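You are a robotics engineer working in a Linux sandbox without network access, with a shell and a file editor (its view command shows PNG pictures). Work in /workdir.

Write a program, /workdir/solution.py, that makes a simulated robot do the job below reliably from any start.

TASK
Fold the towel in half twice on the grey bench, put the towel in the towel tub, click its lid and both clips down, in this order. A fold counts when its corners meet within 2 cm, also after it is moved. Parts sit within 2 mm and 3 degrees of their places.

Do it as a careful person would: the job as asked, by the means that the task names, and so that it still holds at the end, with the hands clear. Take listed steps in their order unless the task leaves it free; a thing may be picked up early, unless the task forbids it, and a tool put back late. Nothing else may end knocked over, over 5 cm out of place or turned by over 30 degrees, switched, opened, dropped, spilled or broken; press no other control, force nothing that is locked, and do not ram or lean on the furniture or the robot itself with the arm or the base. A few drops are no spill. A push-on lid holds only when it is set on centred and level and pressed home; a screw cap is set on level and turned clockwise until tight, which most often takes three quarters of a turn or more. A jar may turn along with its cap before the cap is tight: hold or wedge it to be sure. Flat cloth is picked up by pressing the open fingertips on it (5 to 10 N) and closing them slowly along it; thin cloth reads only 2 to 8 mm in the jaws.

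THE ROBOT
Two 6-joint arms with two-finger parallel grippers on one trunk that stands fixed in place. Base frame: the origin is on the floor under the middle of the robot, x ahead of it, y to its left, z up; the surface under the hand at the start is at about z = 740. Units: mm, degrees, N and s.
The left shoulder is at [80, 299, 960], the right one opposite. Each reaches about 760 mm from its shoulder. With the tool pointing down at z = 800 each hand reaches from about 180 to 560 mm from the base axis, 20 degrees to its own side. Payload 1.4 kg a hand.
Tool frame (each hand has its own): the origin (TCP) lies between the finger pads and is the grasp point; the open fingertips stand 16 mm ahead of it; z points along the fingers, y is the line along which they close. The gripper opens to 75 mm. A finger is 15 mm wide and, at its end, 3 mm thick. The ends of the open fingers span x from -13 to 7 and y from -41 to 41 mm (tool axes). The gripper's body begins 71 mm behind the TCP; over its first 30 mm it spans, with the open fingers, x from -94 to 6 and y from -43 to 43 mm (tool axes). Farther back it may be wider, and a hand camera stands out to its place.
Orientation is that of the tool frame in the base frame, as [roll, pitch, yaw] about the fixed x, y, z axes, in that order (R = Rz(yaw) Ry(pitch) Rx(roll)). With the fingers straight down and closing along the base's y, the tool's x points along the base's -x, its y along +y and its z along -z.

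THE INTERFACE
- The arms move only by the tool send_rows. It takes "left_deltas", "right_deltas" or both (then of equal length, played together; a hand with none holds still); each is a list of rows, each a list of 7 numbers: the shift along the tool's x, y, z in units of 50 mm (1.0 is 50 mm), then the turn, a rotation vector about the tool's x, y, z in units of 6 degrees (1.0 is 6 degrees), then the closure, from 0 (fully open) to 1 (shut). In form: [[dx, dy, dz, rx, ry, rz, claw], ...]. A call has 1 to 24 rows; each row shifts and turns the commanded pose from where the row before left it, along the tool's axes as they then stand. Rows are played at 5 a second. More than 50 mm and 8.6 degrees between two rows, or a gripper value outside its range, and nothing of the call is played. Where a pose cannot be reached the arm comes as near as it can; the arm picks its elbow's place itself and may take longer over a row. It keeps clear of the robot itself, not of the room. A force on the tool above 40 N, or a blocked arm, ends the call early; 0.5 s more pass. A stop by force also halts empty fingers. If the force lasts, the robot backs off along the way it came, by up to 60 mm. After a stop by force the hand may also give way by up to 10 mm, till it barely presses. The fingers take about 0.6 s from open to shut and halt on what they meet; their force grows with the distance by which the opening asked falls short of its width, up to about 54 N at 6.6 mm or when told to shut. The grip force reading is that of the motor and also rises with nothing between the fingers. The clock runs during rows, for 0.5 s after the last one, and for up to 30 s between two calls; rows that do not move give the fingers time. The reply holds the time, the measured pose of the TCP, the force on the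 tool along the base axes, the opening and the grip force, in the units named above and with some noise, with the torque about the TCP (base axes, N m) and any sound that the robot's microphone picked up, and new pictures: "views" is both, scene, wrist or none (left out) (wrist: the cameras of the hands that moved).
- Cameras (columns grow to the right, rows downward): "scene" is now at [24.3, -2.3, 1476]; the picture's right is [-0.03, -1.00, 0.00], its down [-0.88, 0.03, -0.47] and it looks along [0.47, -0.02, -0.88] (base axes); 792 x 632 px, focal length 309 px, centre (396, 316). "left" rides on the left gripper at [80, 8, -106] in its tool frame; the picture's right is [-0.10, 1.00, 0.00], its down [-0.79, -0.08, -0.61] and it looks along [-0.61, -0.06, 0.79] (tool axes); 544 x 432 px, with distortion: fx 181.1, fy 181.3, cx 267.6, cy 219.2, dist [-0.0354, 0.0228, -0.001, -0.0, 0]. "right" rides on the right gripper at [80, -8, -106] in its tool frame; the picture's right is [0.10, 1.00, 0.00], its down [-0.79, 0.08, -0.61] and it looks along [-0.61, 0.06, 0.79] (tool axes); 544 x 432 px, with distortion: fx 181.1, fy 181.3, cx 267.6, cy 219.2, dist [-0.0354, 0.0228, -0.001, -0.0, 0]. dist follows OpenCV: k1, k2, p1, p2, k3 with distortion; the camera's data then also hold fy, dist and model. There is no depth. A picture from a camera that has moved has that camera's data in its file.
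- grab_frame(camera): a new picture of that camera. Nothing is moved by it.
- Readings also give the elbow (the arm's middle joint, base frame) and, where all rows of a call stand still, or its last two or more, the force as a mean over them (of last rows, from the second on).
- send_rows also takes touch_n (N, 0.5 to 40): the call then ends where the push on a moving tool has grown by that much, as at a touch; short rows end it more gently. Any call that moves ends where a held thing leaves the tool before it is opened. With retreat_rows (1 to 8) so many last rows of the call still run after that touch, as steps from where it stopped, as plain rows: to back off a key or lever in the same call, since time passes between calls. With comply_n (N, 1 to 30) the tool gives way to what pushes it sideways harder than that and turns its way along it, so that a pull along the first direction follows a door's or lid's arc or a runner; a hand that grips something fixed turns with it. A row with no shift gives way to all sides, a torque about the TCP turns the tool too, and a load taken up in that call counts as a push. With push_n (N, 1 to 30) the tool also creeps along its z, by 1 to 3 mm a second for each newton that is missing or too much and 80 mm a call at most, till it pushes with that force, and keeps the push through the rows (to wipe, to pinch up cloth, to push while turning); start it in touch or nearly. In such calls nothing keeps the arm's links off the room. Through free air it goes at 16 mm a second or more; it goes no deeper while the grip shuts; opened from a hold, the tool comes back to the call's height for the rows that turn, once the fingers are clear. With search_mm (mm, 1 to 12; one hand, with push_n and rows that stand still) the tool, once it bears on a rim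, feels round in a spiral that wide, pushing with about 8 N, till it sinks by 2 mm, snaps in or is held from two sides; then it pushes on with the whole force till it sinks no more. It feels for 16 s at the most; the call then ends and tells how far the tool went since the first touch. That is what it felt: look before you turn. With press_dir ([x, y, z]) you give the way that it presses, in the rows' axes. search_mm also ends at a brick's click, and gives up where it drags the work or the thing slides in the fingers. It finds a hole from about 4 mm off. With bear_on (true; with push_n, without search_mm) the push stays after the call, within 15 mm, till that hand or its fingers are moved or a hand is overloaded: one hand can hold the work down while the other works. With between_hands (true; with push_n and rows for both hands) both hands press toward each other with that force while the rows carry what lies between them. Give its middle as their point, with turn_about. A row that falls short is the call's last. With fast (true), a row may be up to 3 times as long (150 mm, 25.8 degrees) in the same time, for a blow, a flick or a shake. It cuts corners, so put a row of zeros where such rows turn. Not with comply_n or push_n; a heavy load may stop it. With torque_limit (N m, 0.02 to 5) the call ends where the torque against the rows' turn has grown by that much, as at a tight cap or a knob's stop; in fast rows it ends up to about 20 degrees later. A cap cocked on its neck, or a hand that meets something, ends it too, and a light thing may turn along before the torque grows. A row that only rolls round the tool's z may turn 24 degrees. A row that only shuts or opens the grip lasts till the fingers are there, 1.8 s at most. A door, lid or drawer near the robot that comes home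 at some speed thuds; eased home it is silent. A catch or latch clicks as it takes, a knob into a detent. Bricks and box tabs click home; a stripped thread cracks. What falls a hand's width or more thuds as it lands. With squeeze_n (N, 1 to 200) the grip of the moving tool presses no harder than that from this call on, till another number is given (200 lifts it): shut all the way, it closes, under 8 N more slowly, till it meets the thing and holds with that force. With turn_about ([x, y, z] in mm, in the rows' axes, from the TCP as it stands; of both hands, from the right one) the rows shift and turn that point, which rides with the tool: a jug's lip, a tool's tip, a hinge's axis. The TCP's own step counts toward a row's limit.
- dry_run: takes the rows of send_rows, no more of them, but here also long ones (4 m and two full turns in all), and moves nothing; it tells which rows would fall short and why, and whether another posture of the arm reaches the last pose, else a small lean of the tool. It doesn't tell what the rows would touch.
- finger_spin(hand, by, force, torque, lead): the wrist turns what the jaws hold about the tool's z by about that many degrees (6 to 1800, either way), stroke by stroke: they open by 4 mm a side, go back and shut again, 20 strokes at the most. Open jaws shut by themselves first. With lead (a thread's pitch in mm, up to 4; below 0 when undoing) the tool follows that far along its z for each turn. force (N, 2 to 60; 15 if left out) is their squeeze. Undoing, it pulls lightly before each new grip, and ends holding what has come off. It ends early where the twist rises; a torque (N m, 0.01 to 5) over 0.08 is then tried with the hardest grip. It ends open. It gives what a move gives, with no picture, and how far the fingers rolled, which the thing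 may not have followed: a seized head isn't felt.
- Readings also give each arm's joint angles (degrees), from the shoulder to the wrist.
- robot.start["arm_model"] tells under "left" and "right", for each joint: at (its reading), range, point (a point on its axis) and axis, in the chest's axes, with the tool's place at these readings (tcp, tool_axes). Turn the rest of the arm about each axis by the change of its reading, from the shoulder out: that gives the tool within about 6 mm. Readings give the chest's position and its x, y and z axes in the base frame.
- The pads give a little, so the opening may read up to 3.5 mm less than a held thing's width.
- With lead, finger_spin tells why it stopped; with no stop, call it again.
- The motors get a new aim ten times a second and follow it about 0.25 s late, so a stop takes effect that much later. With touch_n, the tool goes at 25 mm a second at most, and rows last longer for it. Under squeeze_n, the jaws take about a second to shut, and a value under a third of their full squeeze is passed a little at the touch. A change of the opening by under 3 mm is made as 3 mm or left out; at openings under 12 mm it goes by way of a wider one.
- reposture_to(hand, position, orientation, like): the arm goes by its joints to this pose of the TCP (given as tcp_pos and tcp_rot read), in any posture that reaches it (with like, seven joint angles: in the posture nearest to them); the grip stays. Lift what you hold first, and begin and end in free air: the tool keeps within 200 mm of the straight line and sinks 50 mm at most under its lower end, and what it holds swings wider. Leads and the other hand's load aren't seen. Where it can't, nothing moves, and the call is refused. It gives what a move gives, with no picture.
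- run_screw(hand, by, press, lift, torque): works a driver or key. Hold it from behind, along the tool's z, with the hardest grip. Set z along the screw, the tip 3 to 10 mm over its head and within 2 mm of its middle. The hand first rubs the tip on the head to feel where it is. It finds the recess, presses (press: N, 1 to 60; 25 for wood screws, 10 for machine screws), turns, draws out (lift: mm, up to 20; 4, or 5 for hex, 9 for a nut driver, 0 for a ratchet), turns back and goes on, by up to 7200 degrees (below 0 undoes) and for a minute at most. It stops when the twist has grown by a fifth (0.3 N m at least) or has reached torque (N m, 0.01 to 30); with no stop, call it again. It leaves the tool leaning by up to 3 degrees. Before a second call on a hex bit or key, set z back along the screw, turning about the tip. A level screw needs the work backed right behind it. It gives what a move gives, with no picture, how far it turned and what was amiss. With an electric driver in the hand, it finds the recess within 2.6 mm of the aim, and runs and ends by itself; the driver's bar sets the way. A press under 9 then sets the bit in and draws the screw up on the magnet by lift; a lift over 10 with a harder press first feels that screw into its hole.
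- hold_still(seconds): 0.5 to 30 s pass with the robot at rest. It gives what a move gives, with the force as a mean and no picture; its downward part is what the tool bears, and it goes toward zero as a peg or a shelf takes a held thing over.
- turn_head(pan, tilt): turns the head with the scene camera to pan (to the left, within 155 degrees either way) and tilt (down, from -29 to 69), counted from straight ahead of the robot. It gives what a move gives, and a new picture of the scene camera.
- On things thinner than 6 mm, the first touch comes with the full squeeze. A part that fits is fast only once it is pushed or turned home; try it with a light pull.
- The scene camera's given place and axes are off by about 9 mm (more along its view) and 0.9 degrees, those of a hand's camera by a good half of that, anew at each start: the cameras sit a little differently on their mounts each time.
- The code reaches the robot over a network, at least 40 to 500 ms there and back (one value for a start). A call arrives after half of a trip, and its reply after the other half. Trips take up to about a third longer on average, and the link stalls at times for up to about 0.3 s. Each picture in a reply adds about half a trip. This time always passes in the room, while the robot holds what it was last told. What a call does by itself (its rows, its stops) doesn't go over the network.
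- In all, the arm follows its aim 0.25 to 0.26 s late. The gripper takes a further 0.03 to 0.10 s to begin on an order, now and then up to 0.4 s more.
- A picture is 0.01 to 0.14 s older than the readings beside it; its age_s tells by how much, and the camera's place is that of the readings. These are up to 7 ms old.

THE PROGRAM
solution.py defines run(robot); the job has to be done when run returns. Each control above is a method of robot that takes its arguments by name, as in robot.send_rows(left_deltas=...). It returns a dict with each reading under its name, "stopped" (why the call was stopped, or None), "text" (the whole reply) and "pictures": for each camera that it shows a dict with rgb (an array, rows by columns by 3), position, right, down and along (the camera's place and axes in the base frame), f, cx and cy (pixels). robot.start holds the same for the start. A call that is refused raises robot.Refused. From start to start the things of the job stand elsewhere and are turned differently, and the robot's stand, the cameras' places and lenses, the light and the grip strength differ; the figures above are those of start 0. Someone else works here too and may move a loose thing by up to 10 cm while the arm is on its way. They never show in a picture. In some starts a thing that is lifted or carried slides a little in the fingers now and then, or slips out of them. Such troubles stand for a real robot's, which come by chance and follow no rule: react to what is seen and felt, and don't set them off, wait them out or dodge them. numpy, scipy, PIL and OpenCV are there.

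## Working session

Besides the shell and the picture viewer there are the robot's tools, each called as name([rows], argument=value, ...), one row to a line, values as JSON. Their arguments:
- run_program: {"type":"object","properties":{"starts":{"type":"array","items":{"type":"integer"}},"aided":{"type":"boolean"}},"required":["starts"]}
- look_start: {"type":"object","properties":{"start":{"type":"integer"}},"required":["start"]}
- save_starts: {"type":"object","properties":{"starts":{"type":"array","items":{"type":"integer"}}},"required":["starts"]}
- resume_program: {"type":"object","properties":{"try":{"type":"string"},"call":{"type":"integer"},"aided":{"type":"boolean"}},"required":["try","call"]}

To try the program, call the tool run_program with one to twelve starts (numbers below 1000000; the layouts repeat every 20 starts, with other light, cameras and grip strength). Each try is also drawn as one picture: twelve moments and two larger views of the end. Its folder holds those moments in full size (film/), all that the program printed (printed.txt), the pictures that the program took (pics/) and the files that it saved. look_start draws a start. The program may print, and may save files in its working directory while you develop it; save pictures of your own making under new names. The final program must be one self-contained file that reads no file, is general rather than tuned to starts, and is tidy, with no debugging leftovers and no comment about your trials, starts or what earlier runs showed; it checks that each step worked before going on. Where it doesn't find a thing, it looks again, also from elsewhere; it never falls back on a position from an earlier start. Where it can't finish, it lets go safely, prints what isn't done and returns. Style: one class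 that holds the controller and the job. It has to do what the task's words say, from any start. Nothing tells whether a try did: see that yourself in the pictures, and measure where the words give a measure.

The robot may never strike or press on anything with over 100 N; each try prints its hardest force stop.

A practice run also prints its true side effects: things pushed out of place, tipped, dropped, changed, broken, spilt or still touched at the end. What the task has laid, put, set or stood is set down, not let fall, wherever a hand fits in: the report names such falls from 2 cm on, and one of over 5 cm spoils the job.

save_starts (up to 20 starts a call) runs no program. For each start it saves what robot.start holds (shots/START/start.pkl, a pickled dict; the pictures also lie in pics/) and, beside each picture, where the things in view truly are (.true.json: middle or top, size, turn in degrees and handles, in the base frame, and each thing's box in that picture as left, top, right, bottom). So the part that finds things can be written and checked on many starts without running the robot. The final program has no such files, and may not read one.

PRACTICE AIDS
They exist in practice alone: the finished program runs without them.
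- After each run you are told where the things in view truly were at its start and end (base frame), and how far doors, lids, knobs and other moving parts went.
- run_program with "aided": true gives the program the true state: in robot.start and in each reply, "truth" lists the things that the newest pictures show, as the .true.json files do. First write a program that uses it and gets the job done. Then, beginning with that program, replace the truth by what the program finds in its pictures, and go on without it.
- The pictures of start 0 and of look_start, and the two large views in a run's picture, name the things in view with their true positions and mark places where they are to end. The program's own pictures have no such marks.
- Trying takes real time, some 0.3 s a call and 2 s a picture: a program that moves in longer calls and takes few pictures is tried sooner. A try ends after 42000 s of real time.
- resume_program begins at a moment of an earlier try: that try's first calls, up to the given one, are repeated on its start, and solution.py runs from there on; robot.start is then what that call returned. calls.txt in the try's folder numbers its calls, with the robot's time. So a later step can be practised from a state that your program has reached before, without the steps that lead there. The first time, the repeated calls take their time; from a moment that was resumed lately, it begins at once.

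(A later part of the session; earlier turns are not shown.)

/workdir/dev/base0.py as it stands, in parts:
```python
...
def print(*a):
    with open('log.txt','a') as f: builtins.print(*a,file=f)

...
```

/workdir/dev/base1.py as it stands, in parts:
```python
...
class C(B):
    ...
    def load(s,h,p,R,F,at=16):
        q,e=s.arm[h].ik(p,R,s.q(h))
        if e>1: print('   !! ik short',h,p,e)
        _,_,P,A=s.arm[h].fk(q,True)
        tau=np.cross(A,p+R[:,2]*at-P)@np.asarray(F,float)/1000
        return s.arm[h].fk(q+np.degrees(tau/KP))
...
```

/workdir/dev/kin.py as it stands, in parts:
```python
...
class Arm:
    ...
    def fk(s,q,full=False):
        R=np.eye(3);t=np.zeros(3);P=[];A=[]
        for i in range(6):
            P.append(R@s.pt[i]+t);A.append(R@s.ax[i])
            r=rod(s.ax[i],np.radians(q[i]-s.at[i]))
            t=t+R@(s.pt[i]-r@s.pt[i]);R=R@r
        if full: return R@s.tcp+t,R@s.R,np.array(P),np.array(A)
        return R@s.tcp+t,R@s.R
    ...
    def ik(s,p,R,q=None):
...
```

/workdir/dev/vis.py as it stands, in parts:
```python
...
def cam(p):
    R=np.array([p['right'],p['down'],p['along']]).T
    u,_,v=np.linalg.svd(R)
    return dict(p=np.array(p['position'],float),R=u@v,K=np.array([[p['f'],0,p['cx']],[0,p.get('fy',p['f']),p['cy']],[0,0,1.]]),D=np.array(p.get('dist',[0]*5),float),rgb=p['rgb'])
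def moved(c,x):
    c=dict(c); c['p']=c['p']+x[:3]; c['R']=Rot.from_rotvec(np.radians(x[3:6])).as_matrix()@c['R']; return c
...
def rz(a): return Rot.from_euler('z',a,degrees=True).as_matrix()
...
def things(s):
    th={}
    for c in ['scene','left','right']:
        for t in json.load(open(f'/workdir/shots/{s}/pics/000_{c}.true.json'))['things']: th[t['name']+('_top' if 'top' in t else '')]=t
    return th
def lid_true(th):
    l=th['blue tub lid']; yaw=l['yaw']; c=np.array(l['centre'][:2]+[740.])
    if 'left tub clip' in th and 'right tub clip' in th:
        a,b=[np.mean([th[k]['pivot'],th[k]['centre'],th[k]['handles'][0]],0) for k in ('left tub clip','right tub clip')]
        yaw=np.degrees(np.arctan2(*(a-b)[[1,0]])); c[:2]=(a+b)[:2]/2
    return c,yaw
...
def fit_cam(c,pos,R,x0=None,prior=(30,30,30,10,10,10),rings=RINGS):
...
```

```bash
cd /workdir; cat dev/vis.py dev/kin.py dev/a4.py
```

```text
import numpy as np, cv2, pickle, json
from scipy.spatial.transform import Rotation as Rot
from scipy.optimize import least_squares
from scipy import ndimage as ndi
np.set_printoptions(precision=1,suppress=True,linewidth=200)
def cam(p):
    R=np.array([p['right'],p['down'],p['along']]).T
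    u,_,v=np.linalg.svd(R)
    return dict(p=np.array(p['position'],float),R=u@v,K=np.array([[p['f'],0,p['cx']],[0,p.get('fy',p['f']),p['cy']],[0,0,1.]]),D=np.array(p.get('dist',[0]*5),float),rgb=p['rgb'])
def moved(c,x):
    c=dict(c); c['p']=c['p']+x[:3]; c['R']=Rot.from_rotvec(np.radians(x[3:6])).as_matrix()@c['R']; return c
def proj(c,P):
    q=(np.asarray(P,float)-c['p'])@c['R']; z=np.maximum(q[...,2],1); x=q[...,0]/z; y=q[...,1]/z
    k1,k2,p1,p2,_=c['D']; r=x*x+y*y; g=1+k1*r+k2*r*r
    xd=x*g+2*p1*x*y+p2*(r+2*x*x); yd=y*g+p1*(r+2*y*y)+2*p2*x*y
    return np.stack([c['K'][0,0]*xd+c['K'][0,2],c['K'][1,1]*yd+c['K'][1,2]],-1)
def rays(c,uv):
    n=cv2.undistortPointsIter(np.asarray(uv,float).reshape(-1,1,2),c['K'],c['D'],None,None,(3,30,1e-6)).reshape(-1,2)
    return np.c_[n,np.ones(len(n))]@c['R'].T
def back(c,uv,z):
    r=rays(c,uv); return c['p']+r*((z-c['p'][2])/r[:,2])[:,None]
def balanced(rgb):
    f=rgb.astype(np.float32); m=f.mean(2); sel=(m>70)&(f.max(2)<245)&((f.max(2)-f.min(2))<.25*m)
    g=np.median(f[sel]/m[sel][:,None],0); return f/g
def masks(rgb):
    f=cv2.GaussianBlur(balanced(rgb),(0,0),.8)+4; r,g,b=f[...,0],f[...,1],f[...,2]
    return dict(green=(g>1.15*r)&(g>1.08*b),blue=(b>1.4*r)&(b>1.2*g)&(b-r>18),yellow=(r>1.5*b)&(g>1.35*b)&(g>.68*r)&(r>g))
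def rrect(L,W,r,n=24,nc=4):
    P=[];N=[]
    for k in range(4):
        a,b=((L,W),(W,L))[k%2]; R=np.array([[np.cos(k*np.pi/2),-np.sin(k*np.pi/2)],[np.sin(k*np.pi/2),np.cos(k*np.pi/2)]])
        for t in np.linspace(-1,1,n): P.append(R@[a/2,t*(b/2-r)]);N.append(R@[1,0])
        for t in (np.arange(nc)+1)/(nc+1)*np.pi/2: nn=np.array([np.cos(t),np.sin(t)]);P.append(R@(np.array([a/2-r,b/2-r])+r*nn));N.append(R@nn)
    return np.c_[np.array(P),np.zeros(len(P))],np.c_[np.array(N),np.zeros(len(P))]
def rz(a): return Rot.from_euler('z',a,degrees=True).as_matrix()
def outline(c,pos,R,rings,L=234,W=218,r=16):
    P,N=rrect(L,W,r); T=np.cross([0,0,1],N)
    Q=np.array([(P-N*i+[0,0,z])@R.T+pos for i,z in rings]); uv=proj(c,Q)
    t=proj(c,Q[0]+T@R.T)-uv[0]; n=np.c_[t[:,1],-t[:,0]]; n/=np.linalg.norm(n,axis=1)[:,None]+1e-9
    n*=np.sign(((proj(c,Q[0]+N@R.T)-uv[0])*n).sum(1))[:,None]
    k=(uv*n).sum(2).argmax(0); i=np.arange(len(P))
    return Q[k,i],uv[k,i],n
def samp(img,uv): return ndi.map_coordinates(img,[uv[...,1],uv[...,0]],order=1,mode='nearest')
def blue_edges(c,uv,n,reach):
    f=balanced(c['rgb']); t=np.arange(-reach-4,reach+4.01,.5)
    S=uv[:,None]+n[:,None]*t[None,:,None]
    col=np.stack([samp(f[...,i],S) for i in range(3)],-1)
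    ch=ndi.gaussian_filter1d(col[...,2]-col[...,0],1.5,axis=1)
    g=-np.gradient(ch,axis=1); g[:,:8]=0; g[:,-8:]=0
    i=np.arange(len(uv)); j=np.clip(g.argmax(1),8,len(t)-9)
    a,b,cc=g[i,j-1],g[i,j],g[i,j+1]; off=t[j]+.25*(a-cc)/(a-2*b+cc-1e-9)
    ins=col[i,j-7]; out=col[i,j+7]
    H,W=f.shape[:2]; e=uv+n*off[:,None]
    ok=(ins[:,2]-ins[:,0]>25)&(abs(out[:,2]-out[:,0])<20)&(out.mean(1)>60)&(e[:,0]>4)&(e[:,1]>4)&(e[:,0]<W-5)&(e[:,1]<H-5)
    return e,ok
def things(s):
    th={}
    for c in ['scene','left','right']:
        for t in json.load(open(f'/workdir/shots/{s}/pics/000_{c}.true.json'))['things']: th[t['name']+('_top' if 'top' in t else '')]=t
    return th
def lid_true(th):
    l=th['blue tub lid']; yaw=l['yaw']; c=np.array(l['centre'][:2]+[740.])
    if 'left tub clip' in th and 'right tub clip' in th:
        a,b=[np.mean([th[k]['pivot'],th[k]['centre'],th[k]['handles'][0]],0) for k in ('left tub clip','right tub clip')]
        yaw=np.degrees(np.arctan2(*(a-b)[[1,0]])); c[:2]=(a+b)[:2]/2
    return c,yaw
RINGS=[(0,2),(0,10),(1,12),(3,13)]
def fit_cam(c,pos,R,x0=None,prior=(30,30,30,10,10,10),rings=RINGS):
    x=np.zeros(6) if x0 is None else x0
    for reach in (25,15,8,4,3):
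        Q,uv,n=outline(moved(c,x),pos,R,rings); e,ok=blue_edges(c,uv,n,reach)
        if ok.sum()<20: return None
        f=lambda x:np.r_[((proj(moved(c,x),Q[ok])-e[ok])*n[ok]).sum(1),x/prior*.5]
        x=least_squares(f,x,loss='soft_l1' if reach>5 else 'cauchy',f_scale=reach/8).x
    return x,np.median(abs(f(x)[:-6])),ok.sum(),e[ok],proj(moved(c,x),Q),ok,n[ok]
import numpy as np, pickle
from scipy.spatial.transform import Rotation as Rot
from scipy.optimize import least_squares
d=pickle.load(open('/workdir/shots/0/start.pkl','rb'))
J=[0,1,3,4,5,6]
def rod(a,t):
    K=np.array([[0,-a[2],a[1]],[a[2],0,-a[0]],[-a[1],a[0],0]])
    return np.eye(3)+np.sin(t)*K+(1-np.cos(t))*K@K
class Arm:
    def __init__(s,h,d=d):
        m=d['arm_model'][h]
        s.at=np.array(m['at'])[J]; s.rng=np.array(m['range'])[J]
        s.pt=np.array(m['point'])[J]+[0,0,960]; s.ax=np.array(m['axis'])[J]; s.ax/=np.linalg.norm(s.ax,axis=1)[:,None]
        s.tcp=np.array(m['tcp'])+[0,0,960]; s.R=np.array(m['tool_axes']).T
    def fk(s,q,full=False):
        R=np.eye(3);t=np.zeros(3);P=[];A=[]
        for i in range(6):
            P.append(R@s.pt[i]+t);A.append(R@s.ax[i])
            r=rod(s.ax[i],np.radians(q[i]-s.at[i]))
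            t=t+R@(s.pt[i]-r@s.pt[i]);R=R@r
        if full: return R@s.tcp+t,R@s.R,np.array(P),np.array(A)
        return R@s.tcp+t,R@s.R
    def jac(s,q):
        p,R,P,A=s.fk(q,True)
        return np.vstack([np.cross(A,p-P).T,A.T])
    def ik(s,p,R,q=None):
        q=s.at.copy() if q is None else np.array(q,float)
        for it in range(60):
            p0,R0,P,A=s.fk(q,True)
            e=np.r_[p-p0,200*Rot.from_matrix(R@R0.T).as_rotvec()]
            if np.linalg.norm(e)<.05: break
            Jm=np.vstack([np.cross(A,p0-P).T,200*A.T])
            dq=np.degrees(np.linalg.solve(Jm.T@Jm+25*np.eye(6),Jm.T@e))
            dq*=min(1,20/np.abs(dq).max())
            q=np.clip(q+dq,s.rng[:,0],s.rng[:,1])
        return q,np.linalg.norm(e)
DOWN=np.diag([-1.,1,-1])
def ori(yaw=0,tilt=0,az=0):
    a=np.radians(az)
    return rod(np.array([np.sin(a),-np.cos(a),0]),np.radians(tilt))@rod([0,0,1],np.radians(yaw))@DOWN
if __name__=='__main__':
    np.set_printoptions(precision=1,suppress=True)
    L=Arm('left')
    print(ori(0,30,0)[:,2])
    for z in [756,820,900]:
      for yaw in [0,90]:
        for tilt in [-20,0,10,20,30,40,50,60,70]:
            ok=[r for r in range(100,820,10) if L.ik(np.array([60+r,300,z]),ori(yaw,tilt,0))[1]<.5]
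            print(z,yaw,tilt,(min(ok),max(ok)) if ok else None, L.ik(np.array([60+max(ok),300,z]),ori(yaw,tilt,0))[0] if ok else '')
from vis import *
import glob
from scipy.sparse import lil_matrix
def toolcam(r,h):
    c=cam(r['pictures'][h]); R=Rot.from_euler('xyz',r[h+'_tcp_rot'],degrees=True).as_matrix()
    c['p']=R.T@(c['p']-r[h+'_tcp_pos']); c['R']=R.T@c['R']; c['op']=r[h+'_opening']; c['h']=h; return c
S=[pickle.load(open(f'/workdir/shots/{s}/start.pkl','rb')) for s in range(40)]
G=[[toolcam(r,h)] for r in S for h in ('left','right')]
for k in (0,1):
    A=np.array([np.r_[g[0]['p'],Rot.from_matrix(g[0]['R']).as_rotvec(degrees=True),g[0]['K'][0,0],g[0]['K'][0,2]] for g in G[k::2]]); print(A.mean(0).round(2).tolist(),A.std(0).round(2).tolist())
    for g in G[k::2]: g[0]['p0']=g[0]['p'].copy(); g[0]['p']=A.mean(0)[:3]
for s in (0,5,7,9):
    for t,_,r in pickle.load(open(f'/workdir/runs/006_start{s}/log.pkl','rb')):
        for k,h in enumerate(('left','right')):
            if h in r['pictures'] and 20<r[h+'_opening']<60:
                c=toolcam(r,h); c['p']=G[2*s+k][0]['p']; c['R']=G[2*s+k][0]['R']; G[2*s+k].append(c)
seg=[(-1,205,225,128,143,285,88),(-1,221,215,141,220.5,322,158),(-1,134,306,85,172,337,118),(-1,215,209,140,209,219,132),
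     (1,337,224,126,391,267,90),(1,315.5,206,141,325.5,296,152),(1,396,274,88,418,308,80),(1,417,314,82,388,346,112),(1,321,203,140,332,218,130),
     (1,322,300.3,84,276,302.6,84),(1,270.5,307,83,271,324,78),(0,226,327.3,158,266,326.3,158),(0,183,383,82,198,394,100),(0,371,341,88,378,352,84)]
c0=G[0][0]
def pt(u,v,d): r=rays(c0,[[u,v]])[0]; return c0['p']+r*d
side=np.array([s[0] for s in seg]); M0=np.array([[pt(*s[1:4]),pt(*s[4:7])] for s in seg])
T=np.linspace(0,1,7)
def pts(M,op):
    P=M[:,:1]+(M[:,1:]-M[:,:1])*T[None,:,None]; P=P.copy(); P[...,1]+=(side*(op-75)/2)[:,None]; return P
def normals(uv):
    t=uv[:,-1]-uv[:,0]; n=np.c_[t[:,1],-t[:,0]]; return np.repeat((n/np.linalg.norm(n,axis=1)[:,None])[:,None],len(T),1)
def mv(c,x):
    return moved(c,x)
def edges(c,uv,n,reach):
    f=np.sqrt(c['rgb'].astype(np.float32)*255); t=np.arange(-reach-2,reach+2.01,.5); S=uv[...,None,:]+n[...,None,:]*t[:,None]
    col=np.stack([samp(f[...,i],S) for i in range(3)],-1)
    g=np.linalg.norm(ndi.gaussian_filter1d(col,1.6,axis=-2,order=1),axis=-1); 
    j=g[...,4:-4].argmax(-1)+4; a,b,cc=[np.take_along_axis(g,(j+k)[...,None],-1)[...,0] for k in (-1,0,1)]
    off=t[j]+np.clip(.25*(a-cc)/(a-2*b+cc-1e-9),-.5,.5)
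    return uv+n*off[...,None],(b>3)&(b>=a)&(b>=cc)
def coarse(c,M):
    f=cv2.GaussianBlur(np.sqrt(c['rgb'].astype(np.float32)*255),(0,0),1.5); gy,gx=np.gradient(f,axis=(0,1))
    P=pts(M,c['op']); n=normals(proj(c,P)).reshape(-1,2); g=np.arange(-10,10.1,1.); D=np.stack(np.meshgrid(g,g,g),-1).reshape(-1,3)
    uv=np.rint(proj(c,P.reshape(1,-1,3)-D[:,None])).astype(int); u=uv[...,0].clip(0,543); v=uv[...,1].clip(0,431)
    sc=np.minimum(np.linalg.norm(gx[v,u]*n[:,:1]+gy[v,u]*n[:,1:],axis=-1),15).sum(1)
    return np.r_[D[sc.argmax()],0,0,0]
pri=np.array([3,3,3,.35,.35,.35])
X=np.array([coarse(g[0],M0) for g in G]); M=M0.copy()
def res1(g,E,x,M): return np.concatenate([(((proj(mv(c,x),pts(M,c['op']))-e)*n).sum(-1)*ok).ravel()/.2 for c,(e,ok,n) in zip(g,E)])
for it,reach in enumerate((4,3,2,2,1.5,1.5,1.5)):
    Hs=np.zeros((M.size+6*len(G),)*2); gs=np.zeros(len(Hs)); med=[]
    for i,g in enumerate(G):
        E=[]
        for c in g:
            uv=proj(mv(c,X[i]),pts(M,c['op'])); n=normals(uv); E.append((*edges(c,uv,n,reach),n))
        X[i]=least_squares(lambda x:np.r_[res1(g,E,x,M),(x-X.mean(0))/pri],X[i],loss='soft_l1').x
        r=res1(g,E,X[i],M); w=1/(1+(r/(reach))**2); med.append(np.median(abs(r))*.2)
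        Jm=np.array([(res1(g,E,X[i],M+1e-3*np.eye(M.size)[k].reshape(M.shape))-r)/1e-3 for k in range(M.size)]+[(res1(g,E,X[i]+1e-3*np.eye(6)[k],M)-r)/1e-3 for k in range(6)]).T
        idx=np.r_[np.arange(M.size),M.size+6*i+np.arange(6)]
        Hs[np.ix_(idx,idx)]+=Jm.T@(Jm*w[:,None])/7; gs[idx]+=Jm.T@(w*r)/7
    P=np.r_[np.full(M.size,1/25.),np.tile(1/pri**2,len(G))]; d=-np.linalg.solve(Hs+np.diag(P),gs+P*np.r_[(M-M0).ravel(),X.ravel()])
    M=M+d[:M.size].reshape(M.shape); X=X+d[M.size:].reshape(X.shape)
    print(it,np.round(np.percentile(med,[50,90,100]),3).tolist(),X.mean(0).round(2).tolist(),X.std(0).round(2).tolist())
print(np.c_[side,M.reshape(-1,6)]); print(X[[0,1,10,11,14,15,18,19]].round(2).tolist())
print(np.corrcoef(np.array([g[0]['p0']-g[0]['p'] for g in G]).T,X[:,:3].T)[:3,3:])
pickle.dump((side,M,X),open('grip.pkl','wb'))
```

```bash
cd /workdir; cat dev/e3.py dev/e4.py; cat tab.py; python3 tab.py | head -50
```

```text
def park(b):
    b.go('park',left=([260,560,980],ori(50)),right=([260,-560,980],ori(-50)),step=45,views='scene'); b.tw('end')
def cloth(b,sid):
    c=np.array(b.truth('towel')['own_corners']); c[:,2]=741
    far={'right':c[1],'left':c[2]}; near={'right':c[0],'left':c[3]}; sg={'right':1,'left':-1}
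    if sid in (0,6):
        op=30 if sid==0 else 40
        g={h:near[h]+[14,sg[h]*(op/2+12),0] for h in H}; R={h:ori(0) for h in H}
        b.pinch(g,R,op)
        g={h:g[h]+[0,sg[h]*op/2,0] for h in H}
        def at(x,z,tilt): R=ori(0,tilt,0); return {h:(tip([x,g[h][1],740+z],R),R) for h in H}
        x0=g['left'][0]
        for x,z,t in [(x0+15,40,0),(x0+150,200,10),(x0+210,310,30),(340,310,15),(345,270,15),(420,190,10),(470,135,15),(400,90,10),(345,35,5),(330,10,5)]:
            b.go('arc',**at(x,z,t),step=20,views='both'); b.tw((x,z))
    else:
        op,ins,yaw={1:(40,4,90),4:(30,24,90),7:(60,0,90)}[sid]
        g={h:near[h]+[ins,sg[h]*22,0] for h in H}; R={h:ori(yaw*sg[h]) for h in H}
        b.pinch(g,R,op)
        for u,z in [(.05,35),(.25,100),(.5,130),(.75,85),(.93,30),(1,10)]:
            R={h:ori(yaw*sg[h],15*u,0) for h in H}
            b.go('arc',**{h:(tip(g[h]+[(275-ins)*u,0,z],R[h]),R[h]) for h in H},step=15,views='both'); b.tw(u)
    b.go('open',**{h:(None,None,.4) for h in H},views='wrist'); b.tw('open')
    b.go('off',**{h:(b.cmd[h][0]+[0,0,70],) for h in H},step=15,views='both'); b.tw('off')
    park(b)
def lidjob(b,sid):
    h='left'; tilt=30
    l,t=b.lid('start'); ly=(l['yaw']+180)%180-90; ty=(t['yaw']+180)%180-90
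    R=ori(ly,tilt,ly); p=np.array(l['centre'])
    b.go('hover',left=(p+[30,0,130],R),right=([380,-150,900],ori(60)),step=40)
    b.go('hover',left=(p+[0,0,60],R))
    l,t=b.lid('hover'); p=np.array(l['centre']); ly=(l['yaw']+180)%180-90; R=ori(ly,tilt,ly)
    r=b.go('hover',left=(p+[0,0,110],R),hold=2,views='both')
    pos,yaw=lid_true({k:b.truth(k) for k in ['blue tub lid','left tub clip','right tub clip']})
    c=cam(r['pictures'][h]); x=fit_cam(c,pos,rz(yaw))[0]; tcp=b.pose(h)[0]; E=Rot.from_rotvec(np.radians(x[3:])).as_matrix()
    e=c['p']+x[:3]+E@(tcp-c['p'])-tcp; print('err',e,x); e[2]=0; e*=.6
    R=E.T@R; g=np.array([pos[0],pos[1],772])-e
    b.go('down',left=[(g+[0,0,40],R),(g,R)],step=12,views='wrist'); b.felt(h)
    b.go('shut',left=(None,None,1),views='wrist'); b.lid('shut')
    b.go('lift',left=(g+[30,0,130],),step=15,views='both'); b.lid('lift')
    R2=ori(0,75,90)
    b.go('under',right=[([330,-150,900],ori(20,40,90)),([330,pos[1]-200,830],R2)],views='both')
    b.grab('left')
    R=rz(ty-ly)@R
    b.go('tub',left=([t['centre'][0],t['centre'][1],860],R),right=([330,-150,900],ori(20,40,90)),step=20,views='both')
    for z in (25,12,6,3):
        l,t=b.lid('servo'); a=np.array(b.truth('left tub clip')['pivot']); cc=b.truth('right tub clip')
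        u=unit(a-cc['pivot']); v=unit(cc['axis']); n=np.cross(u,v); n*=np.sign(n[2])
        dy=(t['yaw']-np.degrees(np.arctan2(u[1],u[0]))+90)%180-90
        Rc=rz(dy)@Rot.from_rotvec(np.cross(n,Z)).as_matrix()
        d=np.array([*t['centre'][:2],808+z])-(a+cc['pivot'])/2
        b.go('servo',left=(b.cmd[h][0]+d,Rc@b.cmd[h][1]),step=8,hold=1)
    b.lid('servo'); b.grab('scene')
    p,R=b.cmd[h]
    b.go('set',left=(p-Z*8,R),step=3); b.lid('set')
    for F in (2,5,10,15,20,25,30):
        b.go('press%d'%F,left=b.load(h,p-Z*10,R,[0,0,-F],at=5),step=8); b.lid(F); b.felt(h,5)
    b.go('unload',left=(p-Z*10,R),step=15,views='both')
    b.go('open',left=(None,None,0)); b.go('up',left=(p+[-20,0,60],),views='both'); b.lid('end')
def run(robot):
    b=C(robot); sid=IDS[robot.start['pictures']['scene']['f']]
    try: (cloth if sid<10 else lidjob)(b,sid)
    finally: b.save()
def run(robot):
    b=C(robot); sid=IDS[robot.start['pictures']['scene']['f']]
    try:
        T=np.array(b.truth('towel')['centre']); L=np.array(b.truth('blue tub lid')['centre']); T[2]=L[2]=0
        b.go('park',left=([260,560,980],ori(50)),right=([260,-560,980],ori(-50)),step=45,hold=1,views='both')
        if sid==0:
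          for h,y in (('left',30),('right',-250)):
            for yaw,tilt in ((0,0),(0,-15),(0,-30),(0,20),(0,40),(-45 if h=='left' else 45,0),(-90 if h=='left' else 90,0),(-90 if h=='left' else 90,15)):
                for z in (725,760,830,900):
                    p,R=b.cmd[h]; rows=[]
                    for P,Q in ((np.array([400,y,900.]),ori(yaw,max(tilt,10),0)),(np.array([360,y,z+0.]),ori(yaw,tilt,0))):
                        rows.append([*map(float,R.T@(P-p)/50),*map(float,np.degrees(Rot.from_matrix(R.T@Q).as_rotvec())/6),0]); p,R=P,Q
                    rows+=[[*map(float,R.T@[-10,0,0]/50),0,0,0,0]]*22
                    print(h,yaw,tilt,z,robot.dry_run(**{h+'_deltas':rows})['text'])
        P=[((40,60,950),(0,10,0),(40,0,950),(0,10,0)),((80,0,880),(0,0,0),(70,0,900),(0,0,0)),((0,-50,900),(-50,0,0),(30,60,900),(50,0,0)),
           ((0,-80,860),(-90,0,0),(0,30,900),(90,0,0)),((0,-40,860),(-90,25,-90),(0,0,930),(60,25,60)),((140,0,850),(0,25,0),(160,0,900),(0,30,0)),
           ((200,0,930),(0,30,0),(100,100,850),(20,25,20)),((50,70,880),(60,0,0),(0,-100,900),(-60,0,0)),((0,100,880),(90,0,0),(0,-150,880),(-90,20,-90)),
           ((0,100,880),(90,25,90),(0,200,900),(45,20,45)),((50,-250,900),(-45,20,-45),(50,-200,900),(-20,0,0)),((150,-200,900),(0,30,0),(150,-150,900),(0,20,0)),
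           ((40,60,950),(0,10,0),(40,0,950),(0,10,0))]
        for i,(a,ao,c,co) in enumerate(P):
            cl=[0,0,.5,1][i%4]
            b.go('cal',left=(L+a,ori(*ao),cl),right=(T+c,ori(*co),cl),step=45,turn=8.5,hold=1,views='wrist')
        b.go('park',left=([260,560,980],ori(50)),right=([260,-560,980],ori(-50)),step=45,hold=1,views='scene')
        b.keep(robot.turn_head(pan=20,tilt=50),'head'); b.keep(robot.turn_head(pan=-20,tilt=69),'head')
    finally: b.save()
import json,pickle,sys
for s in range(20):
    th={}
    for c in ['scene','left','right']:
        for t in json.load(open(f'shots/{s}/pics/000_{c}.true.json'))['things']:
            th[(t['name'],'top' in t)]=t
    d=pickle.load(open(f'shots/{s}/start.pkl','rb'))
    print('==',s,d['left_tcp_pos'],d['right_tcp_pos'],d['head pan, tilt'],d['chest position'],d['pictures']['scene']['f'],d['pictures']['left']['f'],d['pictures']['scene']['position'])
    for (n,top),t in th.items():
        if n=='towel': print('  towel',t['centre'],t['own_corners'],t['top_z'],t['lies_open'])
        elif 'clip' in n: print('  ',n,t['pivot'],t['now'])
        elif n=='towel tub' and top: pass
        else: print('  ',n,t.get('centre',t.get('top')),t.get('size'),t.get('yaw'))
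== 0 [344.8, 278.8, 965.9] [269.9, -44.6, 995.6] [-1.9, 62.0] [-0.0, 0.1, 960.0] 308.7 181.1 [  24.3   -2.3 1476. ]
  towel [389.0, -105.0, 742.0] [[247.0, -282.0, 743.0], [527.0, -281.0, 741.0], [538.0, 70.0, 741.0], [243.0, 71.0, 741.0]] 764.0 0.95
   grey bench [469.0, 350.0, 740.0] [1280.0, 540.0] -90.0
   towel tub [608.0, 284.0, 769.0] [226.0, 210.0, 58.0] -103.0
   blue tub lid [340.0, 230.0, 758.0] [234.0, 218.0, 37.0] 95.0
   right tub clip [329.0, 348.0, 750.0] 99.8
   left tub clip [351.0, 111.0, 750.0] 99.8
   crumpled t-shirt [372.0, 545.0, 770.0] None None
== 1 [279.6, 183.9, 1014.4] [271.1, -29.3, 966.0] [10.0, 61.9] [0.0, -0.1, 960.1] 300.4 181.1 [  23.5   12.1 1476.1]
  towel [389.0, -105.0, 742.0] [[247.0, -282.0, 743.0], [527.0, -281.0, 741.0], [538.0, 70.0, 741.0], [243.0, 71.0, 741.0]] 764.0 0.95
   grey bench [469.0, 350.0, 740.0] [1280.0, 540.0] -90.0
   towel tub [600.0, 241.0, 769.0] [226.0, 210.0, 58.0] -95.0
   blue tub lid [337.0, 254.0, 758.0] [234.0, 218.0, 37.0] -92.0
   right tub clip [333.0, 135.0, 750.0] 99.9
   left tub clip [340.0, 373.0, 750.0] 99.9
   crumpled t-shirt [372.0, 545.0, 770.0] None None
== 2 [264.4, 456.2, 993.9] [302.0, -141.6, 966.1] [-10.4, 62.8] [-0.1, 0.1, 960.0] 336.1 181.1 [  22.2  -12.5 1475. ]
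  towel [339.0, -205.0, 742.0] [[197.0, -382.0, 743.0], [477.0, -381.0, 741.0], [488.0, -30.0, 741.0], [193.0, -29.0, 741.0]] 764.0 0.95
   grey bench [419.0, 250.0, 740.0] [1280.0, 540.0] -90.0
   towel tub [569.0, 120.0, 769.0] [226.0, 210.0, 58.0] 92.0
   blue tub lid [284.0, 181.0, 758.0] [234.0, 218.0, 37.0] -87.0
   crumpled t-shirt [322.0, 445.0, 770.0] None None
   left tub clip [278.0, 300.0, 750.0] 99.9
   right tub clip [289.0, 62.0, 750.0] 99.9
   folded orange t-shirt [331.0, 728.0, 750.0] [215.0, 244.0, 21.0] -91.0
== 3 [302.1, 144.0, 1017.5] [254.0, -100.9, 1023.5] [-3.1, 58.6] [0.1, -0.2, 960.1] 397.2 181.1 [  28.8   -4.1 1480.3]
  towel [463.0, -212.0, 742.0] [[319.0, -388.0, 743.0], [600.0, -389.0, 741.0], [613.0, -38.0, 741.0], [318.0, -35.0, 741.0]] 764.0 0.95
   grey bench [519.0, 250.0, 740.0] [1280.0, 540.0] -90.0
   towel tub [652.0, 154.0, 769.0] [226.0, 210.0, 58.0] 69.0
   blue tub lid [389.0, 155.0, 758.0] [234.0, 218.0, 37.0] -90.0
   right tub clip [389.0, 36.0, 750.0] 99.9
   left tub clip [389.0, 274.0, 750.0] 99.9
   crumpled t-shirt [422.0, 445.0, 770.0] None None
== 4 [252.7, 474.7, 1015.1] [311.1, -120.1, 990.0] [-1.0, 61.4] [-0.0, 0.1, 959.9] 374.3 181.1 [ 2.5200e+01 -1.3000e+00  1.4768e+03]
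  towel [389.0, -155.0, 742.0] [[247.0, -332.0, 743.0], [527.0, -331.0, 741.0], [538.0, 20.0, 741.0], [243.0, 21.0, 741.0]] 764.0 0.95
   grey bench [469.0, 300.0, 740.0] [1280.0, 540.0] -90.0
   towel tub [599.0, 161.0, 769.0] [226.0, 210.0, 58.0] 96.0
   blue tub lid [336.0, 170.0, 758.0] [234.0, 218.0, 37.0] -86.0
   crumpled t-shirt [372.0, 495.0, 770.0] None None
   right tub clip [344.0, 52.0, 750.0] 99.9
   left tub clip [329.0, 289.0, 750.0] 99.9
   folded orange t-shirt [381.0, 778.0, 750.0] [215.0, 244.0, 21.0] -91.0
== 5 [197.3, 521.1, 966.0] [272.8, -3.4, 965.9] [12.5, 59.0] [0.2, 0.0, 960.0] 409.0 181.1 [  26.6   16.1 1479.7]
  towel [407.0, -41.0, 742.0] [[253.0, -208.0, 743.0], [532.0, -227.0, 741.0], [568.0, 123.0, 741.0], [273.0, 145.0, 741.0]] 764.0 0.94
   grey bench [519.0, 400.0, 740.0] [1280.0, 540.0] -90.0
   towel tub [672.0, 378.0, 769.0] [226.0, 210.0, 58.0] -8.0
   blue tub lid [380.0, 329.0, 758.0] [234.0, 218.0, 37.0] -95.0
   left tub clip [390.0, 447.0, 750.0] 99.9
   right tub clip [371.0, 210.0, 750.0] 99.9
   crumpled t-shirt [422.0, 595.0, 770.0] None NoneException ignored on flushing sys.stdout:
BrokenPipeError: [Errno 32] Broken pipe
```

View /workdir/start0/pics/000_scene.png

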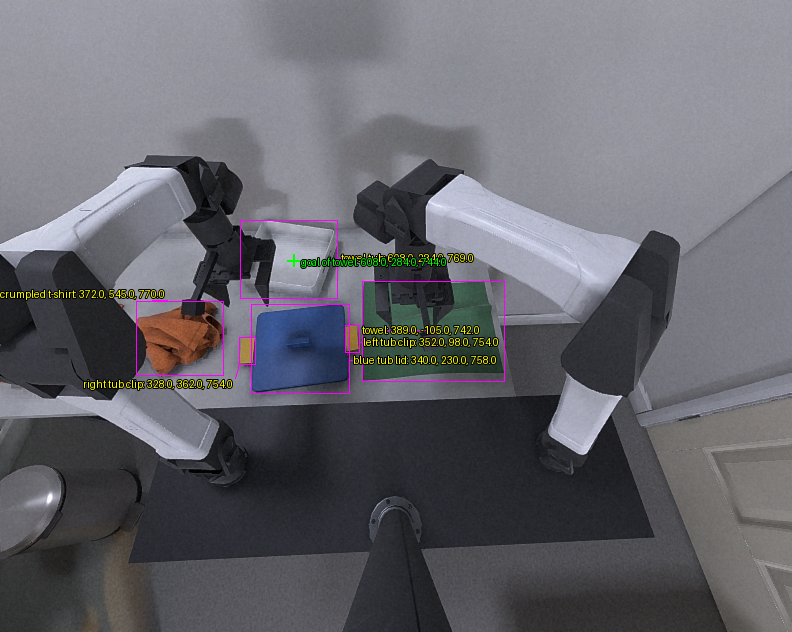

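```bash
cd /workdir; python3 - <<'E'
import json
for s in range(20):
    th={}
    for c in ['scene','left','right']:
        for t in json.load(open(f'shots/{s}/pics/000_{c}.true.json'))['things']:
            th[(t['name'],'top' in t)]=t
    t=th[('towel',False)]; b=th.get(('towel tub',False)); l=th[('blue tub lid',False)]
    be=[v for (n,_),v in th.items() if n=='grey bench'][0]
    print(s,'tw',[[int(x) for x in c[:2]] for c in t['own_corners']],'tub',b['centre'][:2],b['yaw'],'lid',l['centre'][:2],l['yaw'],'bench',be.get('centre',be.get('top'))[:2])
print(json.dumps(json.load(open('shots/0/pics/000_scene.true.json'))))
E
```

```text
0 tw [[247, -282], [527, -281], [538, 70], [243, 71]] tub [608.0, 284.0] -103.0 lid [340.0, 230.0] 95.0 bench [469.0, 350.0]
1 tw [[247, -282], [527, -281], [538, 70], [243, 71]] tub [600.0, 241.0] -95.0 lid [337.0, 254.0] -92.0 bench [469.0, 350.0]
2 tw [[197, -382], [477, -381], [488, -30], [193, -29]] tub [569.0, 120.0] 92.0 lid [284.0, 181.0] -87.0 bench [419.0, 250.0]
3 tw [[319, -388], [600, -389], [613, -38], [318, -35]] tub [652.0, 154.0] 69.0 lid [389.0, 155.0] -90.0 bench [519.0, 250.0]
4 tw [[247, -332], [527, -331], [538, 20], [243, 21]] tub [599.0, 161.0] 96.0 lid [336.0, 170.0] -86.0 bench [469.0, 300.0]
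5 tw [[253, -208], [532, -227], [568, 123], [273, 145]] tub [672.0, 378.0] -8.0 lid [380.0, 329.0] -95.0 bench [519.0, 400.0]
6 tw [[247, -332], [527, -331], [538, 20], [243, 21]] tub [614.0, 160.0] 168.0 lid [332.0, 173.0] -92.0 bench [469.0, 300.0]
7 tw [[247, -332], [527, -331], [538, 20], [243, 21]] tub [595.0, 138.0] -3.0 lid [339.0, 156.0] -94.0 bench [469.0, 300.0]
8 tw [[268, -286], [549, -289], [564, 62], [269, 67]] tub [602.0, 266.0] -3.0 lid [335.0, 210.0] -97.0 bench [469.0, 300.0]
9 tw [[327, -210], [607, -221], [634, 129], [339, 143]] tub [657.0, 331.0] -100.0 lid [384.0, 353.0] -88.0 bench [519.0, 400.0]
10 tw [[258, -343], [539, -343], [550, 8], [255, 10]] tub [584.0, 193.0] 93.0 lid [340.0, 162.0] -87.0 bench [469.0, 300.0]
11 tw [[324, -340], [605, -330], [604, 22], [309, 13]] tub [653.0, 190.0] -9.0 lid [387.0, 178.0] -91.0 bench [519.0, 300.0]
12 tw [[204, -270], [483, -292], [522, 57], [228, 82]] tub [602.0, 313.0] -81.0 lid [350.0, 229.0] -92.0 bench [469.0, 350.0]
13 tw [[252, -199], [532, -215], [564, 135], [270, 153]] tub [643.0, 328.0] -7.0 lid [387.0, 296.0] -92.0 bench [519.0, 400.0]
14 tw [[266, -321], [546, -330], [569, 21], [274, 32]] tub [643.0, 203.0] -171.0 lid [380.0, 209.0] -91.0 bench [519.0, 300.0]
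15 tw [[375, -332], [656, -332], [667, 20], [372, 21]] tub [696.0, 251.0] 6.0 lid [429.0, 185.0] -84.0 bench [569.0, 300.0]
16 tw [[253, -294], [534, -292], [543, 59], [248, 59]] tub [600.0, 267.0] -85.0 lid [336.0, 231.0] 84.0 bench [469.0, 350.0]
17 tw [[268, -328], [547, -357], [594, -9], [301, 23]] tub [607.0, 186.0] -84.0 lid [346.0, 156.0] -89.0 bench [469.0, 250.0]
18 tw [[305, -170], [585, -190], [621, 160], [327, 182]] tub [646.0, 409.0] -101.0 lid [390.0, 349.0] -89.0 bench [519.0, 450.0]
19 tw [[233, -372], [513, -362], [513, -11], [218, -19]] tub [620.0, 154.0] -92.0 lid [355.0, 149.0] -92.0 bench [469.0, 250.0]
{"time_s": 0.0, "things": [{"name": "towel", "centre": [389.0, -105.0, 742.0], "corners": [[538.0, 70.0, 741.0], [243.0, 71.0, 741.0], [247.0, -282.0, 743.0], [527.0, -281.0, 741.0]], "top_z": 764.0, "own_corners": [[247.0, -282.0, 743.0], [527.0, -281.0, 741.0], [538.0, 70.0, 741.0], [243.0, 71.0, 741.0]], "lies_open": 0.95, "box": [362, 281, 504, 381]}, {"name": "grey bench", "top": [469.0, 350.0, 740.0], "size": [1280.0, 540.0], "yaw": -90.0}, {"name": "towel tub", "top": [608.0, 284.0, 744.0], "size": [220.0, 204.0], "yaw": -103.0}, {"name": "towel tub", "centre": [608.0, 284.0, 769.0], "size": [226.0, 210.0, 58.0], "yaw": -103.0, "tilt": 0, "foot_top_z": [740.0, 798.0], "box": [240, 220, 337, 298]}, {"name": "blue tub lid", "centre": [340.0, 230.0, 758.0], "size": [234.0, 218.0, 37.0], "yaw": 95.0, "tilt": 0, "foot_top_z": [740.0, 777.0], "box": [251, 304, 349, 393]}, {"name": "right tub clip", "centre": [328.0, 362.0, 754.0], "handles": [[326.0, 374.0, 756.0]], "moves": "turns", "axis": [1.0, 0.09, 0.0], "pivot": [329.0, 348.0, 750.0], "now": 99.8, "shut_open": [0.0, 100.0], "box": [239, 337, 255, 364]}, {"name": "left tub clip", "centre": [352.0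, 98.0, 754.0], "handles": [[353.0, 85.0, 756.0]], "moves": "turns", "axis": [-1.0, -0.09, 0.0], "pivot": [351.0, 111.0, 750.0], "now": 99.8, "shut_open": [0.0, 100.0], "box": [345, 325, 359, 352]}, {"name": "crumpled t-shirt", "centre": [372.0, 545.0, 770.0], "corners": [[373.0, 645.0, 749.0], [279.0, 640.0, 755.0], [362.0, 439.0, 753.0], [485.0, 508.0, 746.0]], "top_z": 828.0, "own_corners": [[295.0, 565.0, 742.0], [361.0, 516.0, 744.0], [360.0, 459.0, 741.0], [317.0, 634.0, 741.0]], "lies_open": 0.18, "neck": [471.0, 520.0, 749.0], "box": [136, 301, 223, 375]}]}
```

```bash
cd /workdir/dev; cat > a5.py <<'E'
from vis import *
from kin import Arm,J
side,M,X=pickle.load(open('grip.pkl','rb'))
NOM={'left':np.array([79.53,7.81,-105.61]),'right':np.array([79.56,-7.79,-106.62])}
out={}
for s in (0,5,7,9):
    L=pickle.load(open(f'/workdir/runs/006_start{s}/log.pkl','rb')); st=L[0][2]
    th=things(s); pos,yaw=lid_true(th)
    for k,h in enumerate(('left','right')):
        A=Arm(h,st); x0=None; D=[]
        for t,cmd,r in L:
            if r.get('truth'):
                tt={x['name']:x for x in r['truth'] if 'top' not in x}
                if 'blue tub lid' in tt and np.linalg.norm(np.array(tt['blue tub lid']['centre'][:2])-pos[:2])>5: pos,yaw=lid_true(tt); print('moved')
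            if h not in r['pictures']: continue
            c=cam(r['pictures'][h]); R=Rot.from_euler('xyz',r[h+'_tcp_rot'],degrees=True).as_matrix(); p=np.array(r[h+'_tcp_pos'])
            q=np.array(r[h+'_joint angles'])[J]; pf,Rf=A.fk(q)
            Rm=Rot.from_rotvec(np.radians(X[2*s+k][3:])).as_matrix()@R.T@c['R']; pm=NOM[h]+X[2*s+k][:3]
            c['p']=p+R@pm; c['R']=R@Rm
            f=fit_cam(c,pos,rz(yaw),x0)
            if f is None or f[2]<45 or f[1]>.2: print(s,h,t,'none',None if f is None else f[1:3]); continue
            x0=f[0]; c2=moved(c,x0); Rt=c2['R']@Rm.T; pt=c2['p']-Rt@pm
            qt,e=A.ik(pt+pf-p,Rt@R.T@Rf,q)
            print(s,h[0],'n',f[2],round(f[1],2),'dp',pt-p,'dq',qt-q,'q',q.round(0),'fk',np.linalg.norm(pf-p).round(1))
E
python3 a5.py | cut -c1-170 | head -70
```

```text
0 l n 86 0.08 dp [-1.6  1.   3.1] dq [ 0.3 -0.4 -0.3  0.7  0.8 -0.5] q [ 4. 13. 94. 74. 90.  4.] fk 0.2
0 left park none (np.float64(0.08884580139907644), np.int64(30))
0 l n 57 0.05 dp [-3.8 -0.4  3.4] dq [ 0.6 -0.9  0.3  0.6  0.9 -0. ] q [ 2. 11. 98. 61. 90.  2.] fk 0.5
0 left cal none (np.float64(0.08855950719911952), np.int64(39))
0 l n 70 0.08 dp [-0.3  2.8  2.2] dq [ 0.2 -0.5  0.2  0.3  1.  -0.7] q [ 26.  18. 102.  60.  90. -23.] fk 0.4
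0 l n 58 0.08 dp [1.3 4.6 2.5] dq [-0.4 -0.4  0.1  0.5  0.7 -1.1] q [ 34.  20. 108.  51.  90. -55.] fk 0.4
0 l n 55 0.07 dp [-1.2  3.5  0.5] dq [-0.3 -0.4  0.3  0.5  0.4 -1.2] q [ 16.   8. 123.  41.  66. -72.] fk 0.4
0 left cal none (np.float64(0.09737696114328853), np.int64(29))
0 left cal none None
0 l n 60 0.1 dp [-2.1 -1.4  2.4] dq [ 0.6 -0.4 -0.2  0.7  0.7 -0.5] q [ -6.  22. 101.  56.  90.  54.] fk 0.3
0 left cal none (np.float64(0.06087187330795917), np.int64(44))
0 left cal none (np.float64(0.10541407858423274), np.int64(42))
0 left cal none None
0 left cal none None
0 l n 56 0.06 dp [-3.5 -0.3  2.8] dq [ 0.7 -0.8  0.3  0.5  1.2 -0.1] q [ 2. 12. 98. 60. 90.  2.] fk 0.4
0 r n 75 0.07 dp [-3.6 -2.2  2.2] dq [ 1.  -1.7  1.5 -0.8  1.4 -0.7] q [45. 20. 78. 82. 90. 45.] fk 0.3
0 right park none None
0 right cal none (np.float64(0.06806928005797092), np.int64(29))
0 right cal none None
0 r n 46 0.08 dp [ -5.7  -3.7 -13.9] dq [-0.1 -5.8 13.3 -9.7 -0.5 -0.6] q [ 37.  53.  45.  82.  90. -13.] fk 0.3
0 right cal none (np.float64(0.14335087012005474), np.int64(21))
0 r n 64 0.06 dp [ 5.6 -8.9  1.2] dq [-1.4  0.3 -0.8  1.1 -0.3 -2.9] q [ 28.  14. 101.  44.  77. -29.] fk 0.6
0 right cal none None
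0 right cal none (np.float64(0.044214411542756495), np.int64(31))
0 right cal none None
0 right cal none None
0 r n 64 0.13 dp [-0.4 -5.5  0.6] dq [ 0.1 -3.   5.4 -3.5  1.2 -1.2] q [50. 49. 52. 58. 92.  5.] fk 0.6
0 right cal none None
0 right cal none None
0 right cal none (np.float64(0.05950464556412989), np.int64(29))
5 l n 73 0.12 dp [-10.5  -1.6   2.4] dq [-2.  -2.   1.4  0.  -0.5  0.4] q [-50.   3. 105.  72.  90. -50.] fk 0.3
5 l n 56 0.08 dp [-3.  -1.1  2.8] dq [-0.4 -0.4 -0.1  0.7  0.1  1.5] q [-52.  22.  78.  80.  90.  -2.] fk 0.1
5 l n 57 0.08 dp [-3.3 -0.6  3.6] dq [ 0.1 -0.9  0.5  0.2  0.9  2.3] q [-13.  22.  83.  65.  88. -13.] fk 0.9
5 left cal none (np.float64(0.08639913726127856), np.int64(40))
5 left cal none (np.float64(0.114144705233296), np.int64(44))
5 l n 60 0.09 dp [-2.   3.6  3.7] dq [-0.3 -0.9  0.5  0.   0.7  1.9] q [ 16.  19. 110.  51.  90. -74.] fk 0.4
5 l n 52 0.09 dp [-1.9  2.6  2.1] dq [-0.3 -0.4 -0.1  0.4  0.4  1.8] q [ -3.  16. 113.  52.  66. -94.] fk 0.5
5 left cal none (np.float64(0.11840004443723026), np.int64(30))
5 left cal none None
5 l n 55 0.07 dp [-0.3 -1.4  2.2] dq [ 0.2 -0.4  0.   0.5  0.6  2.1] q [-19.  34.  82.  63.  90.  40.] fk 0.2
5 left cal none (np.float64(0.09986715634138488), np.int64(37))
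5 left cal none (np.float64(0.11730732593801968), np.int64(44))
5 left cal none None
5 left cal none None
5 l n 55 0.1 dp [-3.6 -0.2  3.4] dq [-0.1 -1.   0.7  0.1  0.6  2.1] q [-13.  22.  83.  64.  88. -13.] fk 0.6
5 r n 83 0.1 dp [ -1.9 -10.6  -1.7] dq [ 0.2 -2.1  3.3 -1.5  1.5 -4. ] q [49. 27. 74. 79. 90. 49.] fk 0.3
5 right park none None
5 right cal none (np.float64(0.07892848223299619), np.int64(41))
5 right cal none (np.float64(0.08753883217549988), np.int64(38))
5 right cal none (np.float64(0.0634655736988167), np.int64(42))
5 right cal none (np.float64(0.06209689259834387), np.int64(30))
5 r n 78 0.12 dp [ -1.  -12.5  -4.7] dq [-0.6 -1.8  3.6 -1.6  0.8 -4.4] q [ 35.  24.  88.  46.  80. -24.] fk 0.3
5 right cal none None
5 right cal none (np.float64(0.04476264843752402), np.int64(42))
5 right cal none None
5 right cal none None
5 r n 69 0.15 dp [-1.  -9.7 -5.2] dq [ 0.1 -7.5 16.  -8.3  1.2 -3.7] q [51. 68. 18. 76. 97. 20.] fk 0.3
5 right cal none None
5 right cal none None
5 right cal none (np.float64(0.08399141631230998), np.int64(41))
7 l n 84 0.09 dp [-3.9 -5.9  2. ] dq [ 1.7 -3.2  2.8 -2.8  1.   2.5] q [28. 11. 95. 74. 90. 28.] fk 0.2
7 left park none None
7 l n 55 0.06 dp [-2.6 -3.2  4.8] dq [ 0.9 -3.3  2.9 -2.6  0.9  1.5] q [14. 12. 97. 62. 92. 14.] fk 0.4
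7 left cal none (np.float64(0.07752944763460695), np.int64(34))
7 l n 71 0.06 dp [-2.3 -4.8  0.9] dq [ 1.  -2.6  3.2 -3.6  0.8  1.8] q [ 36.  26.  91.  63.  90. -14.] fk 0.5
7 l n 60 0.06 dp [-2.1 -4.4  1. ] dq [ 0.9 -2.7  3.4 -4.   0.6  1.8] q [ 42.  28.  94.  58.  90. -35.] fk 0.5
7 left cal none (np.float64(0.06429238863422676), np.int64(40))
7 left cal none (np.float64(0.09016195901356111), np.int64(24))
7 left cal none None
7 l n 56 0.11 dp [-1.5 -0.8  3.8] dq [ 0.2 -3.5  3.7 -3.5  0.1  0.7] q [  6.  22. 102.  56.  90.  66.] fk 0.5
```

```bash
cd /workdir; cat dev/mont.py; ls runs/006_start5/pics | grep png | tr '\n' ' '; python3 dev/mont.py z 3 0.9 runs/006_start5/pics/00{2,7,8}_left.png runs/005_start12/pics/$(ls runs/005_start12/pics | grep left.png | tail -3 | head -1) runs/005_start12/pics/$(ls runs/005_start12/pics | grep left.png | tail -1) runs/006_start5/pics/004_right.png
```

```text
import sys
from PIL import Image, ImageDraw
# usage: mont.py out cols scale file[:l,t,r,b] ...
out,cols,sc=sys.argv[1],int(sys.argv[2]),float(sys.argv[3]); ims=[]
for a in sys.argv[4:]:
    f,*c=a.split(':'); im=Image.open(f).convert('RGB')
    if c: im=im.crop(tuple(map(int,c[0].split(','))))
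    k=sc if len(c)<2 else float(c[1])
    im=im.resize((int(im.width*k),int(im.height*k)),Image.BICUBIC); ImageDraw.Draw(im).text((3,3),f.split('/')[-1],fill='red'); ims.append(im)
w=max(i.width for i in ims);h=max(i.height for i in ims)
W=Image.new('RGB',(w*cols,h*((len(ims)+cols-1)//cols)))
for i,im in enumerate(ims): W.paste(im,(i%cols*w,i//cols*h))
W.save(out)
000_left.png 000_right.png 000_scene.png 001_left.png 001_right.png 001_scene.png 002_left.png 002_right.png 003_left.png 003_right.png 005_left.png 005_right.png 006_left.png 006_right.png 008_left.png 008_right.png 009_left.png 009_right.png 011_left.png 011_right.png 012_left.png 012_right.png 014_left.png 014_right.png 015_left.png 015_right.png 017_left.png 017_right.png 019_left.png 019_right.png 020_left.png 020_right.png 022_scene.png 023_scene.png 024_scene.png Traceback (most recent call last):
  File "/workdir/dev/mont.py", line 6, in <module>
    f,*c=a.split(':'); im=Image.open(f).convert('RGB')
                          ~~~~~~~~~~^^^
    fp = builtins.open(filename, "rb")
FileNotFoundError: [Errno 2] No such file or directory: 'runs/006_start5/pics/007_left.png'
```

```bash
cd /workdir; python3 dev/mont.py pics/z.png 3 1 runs/006_start5/pics/0{02,09,11}_left.png runs/005_start12/pics/$(ls runs/005_start12/pics | grep left.png | tail -3 | head -1) runs/005_start12/pics/$(ls runs/005_start12/pics | grep left.png | tail -1) runs/006_start5/pics/005_right.png
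```

```text
(no output)
```

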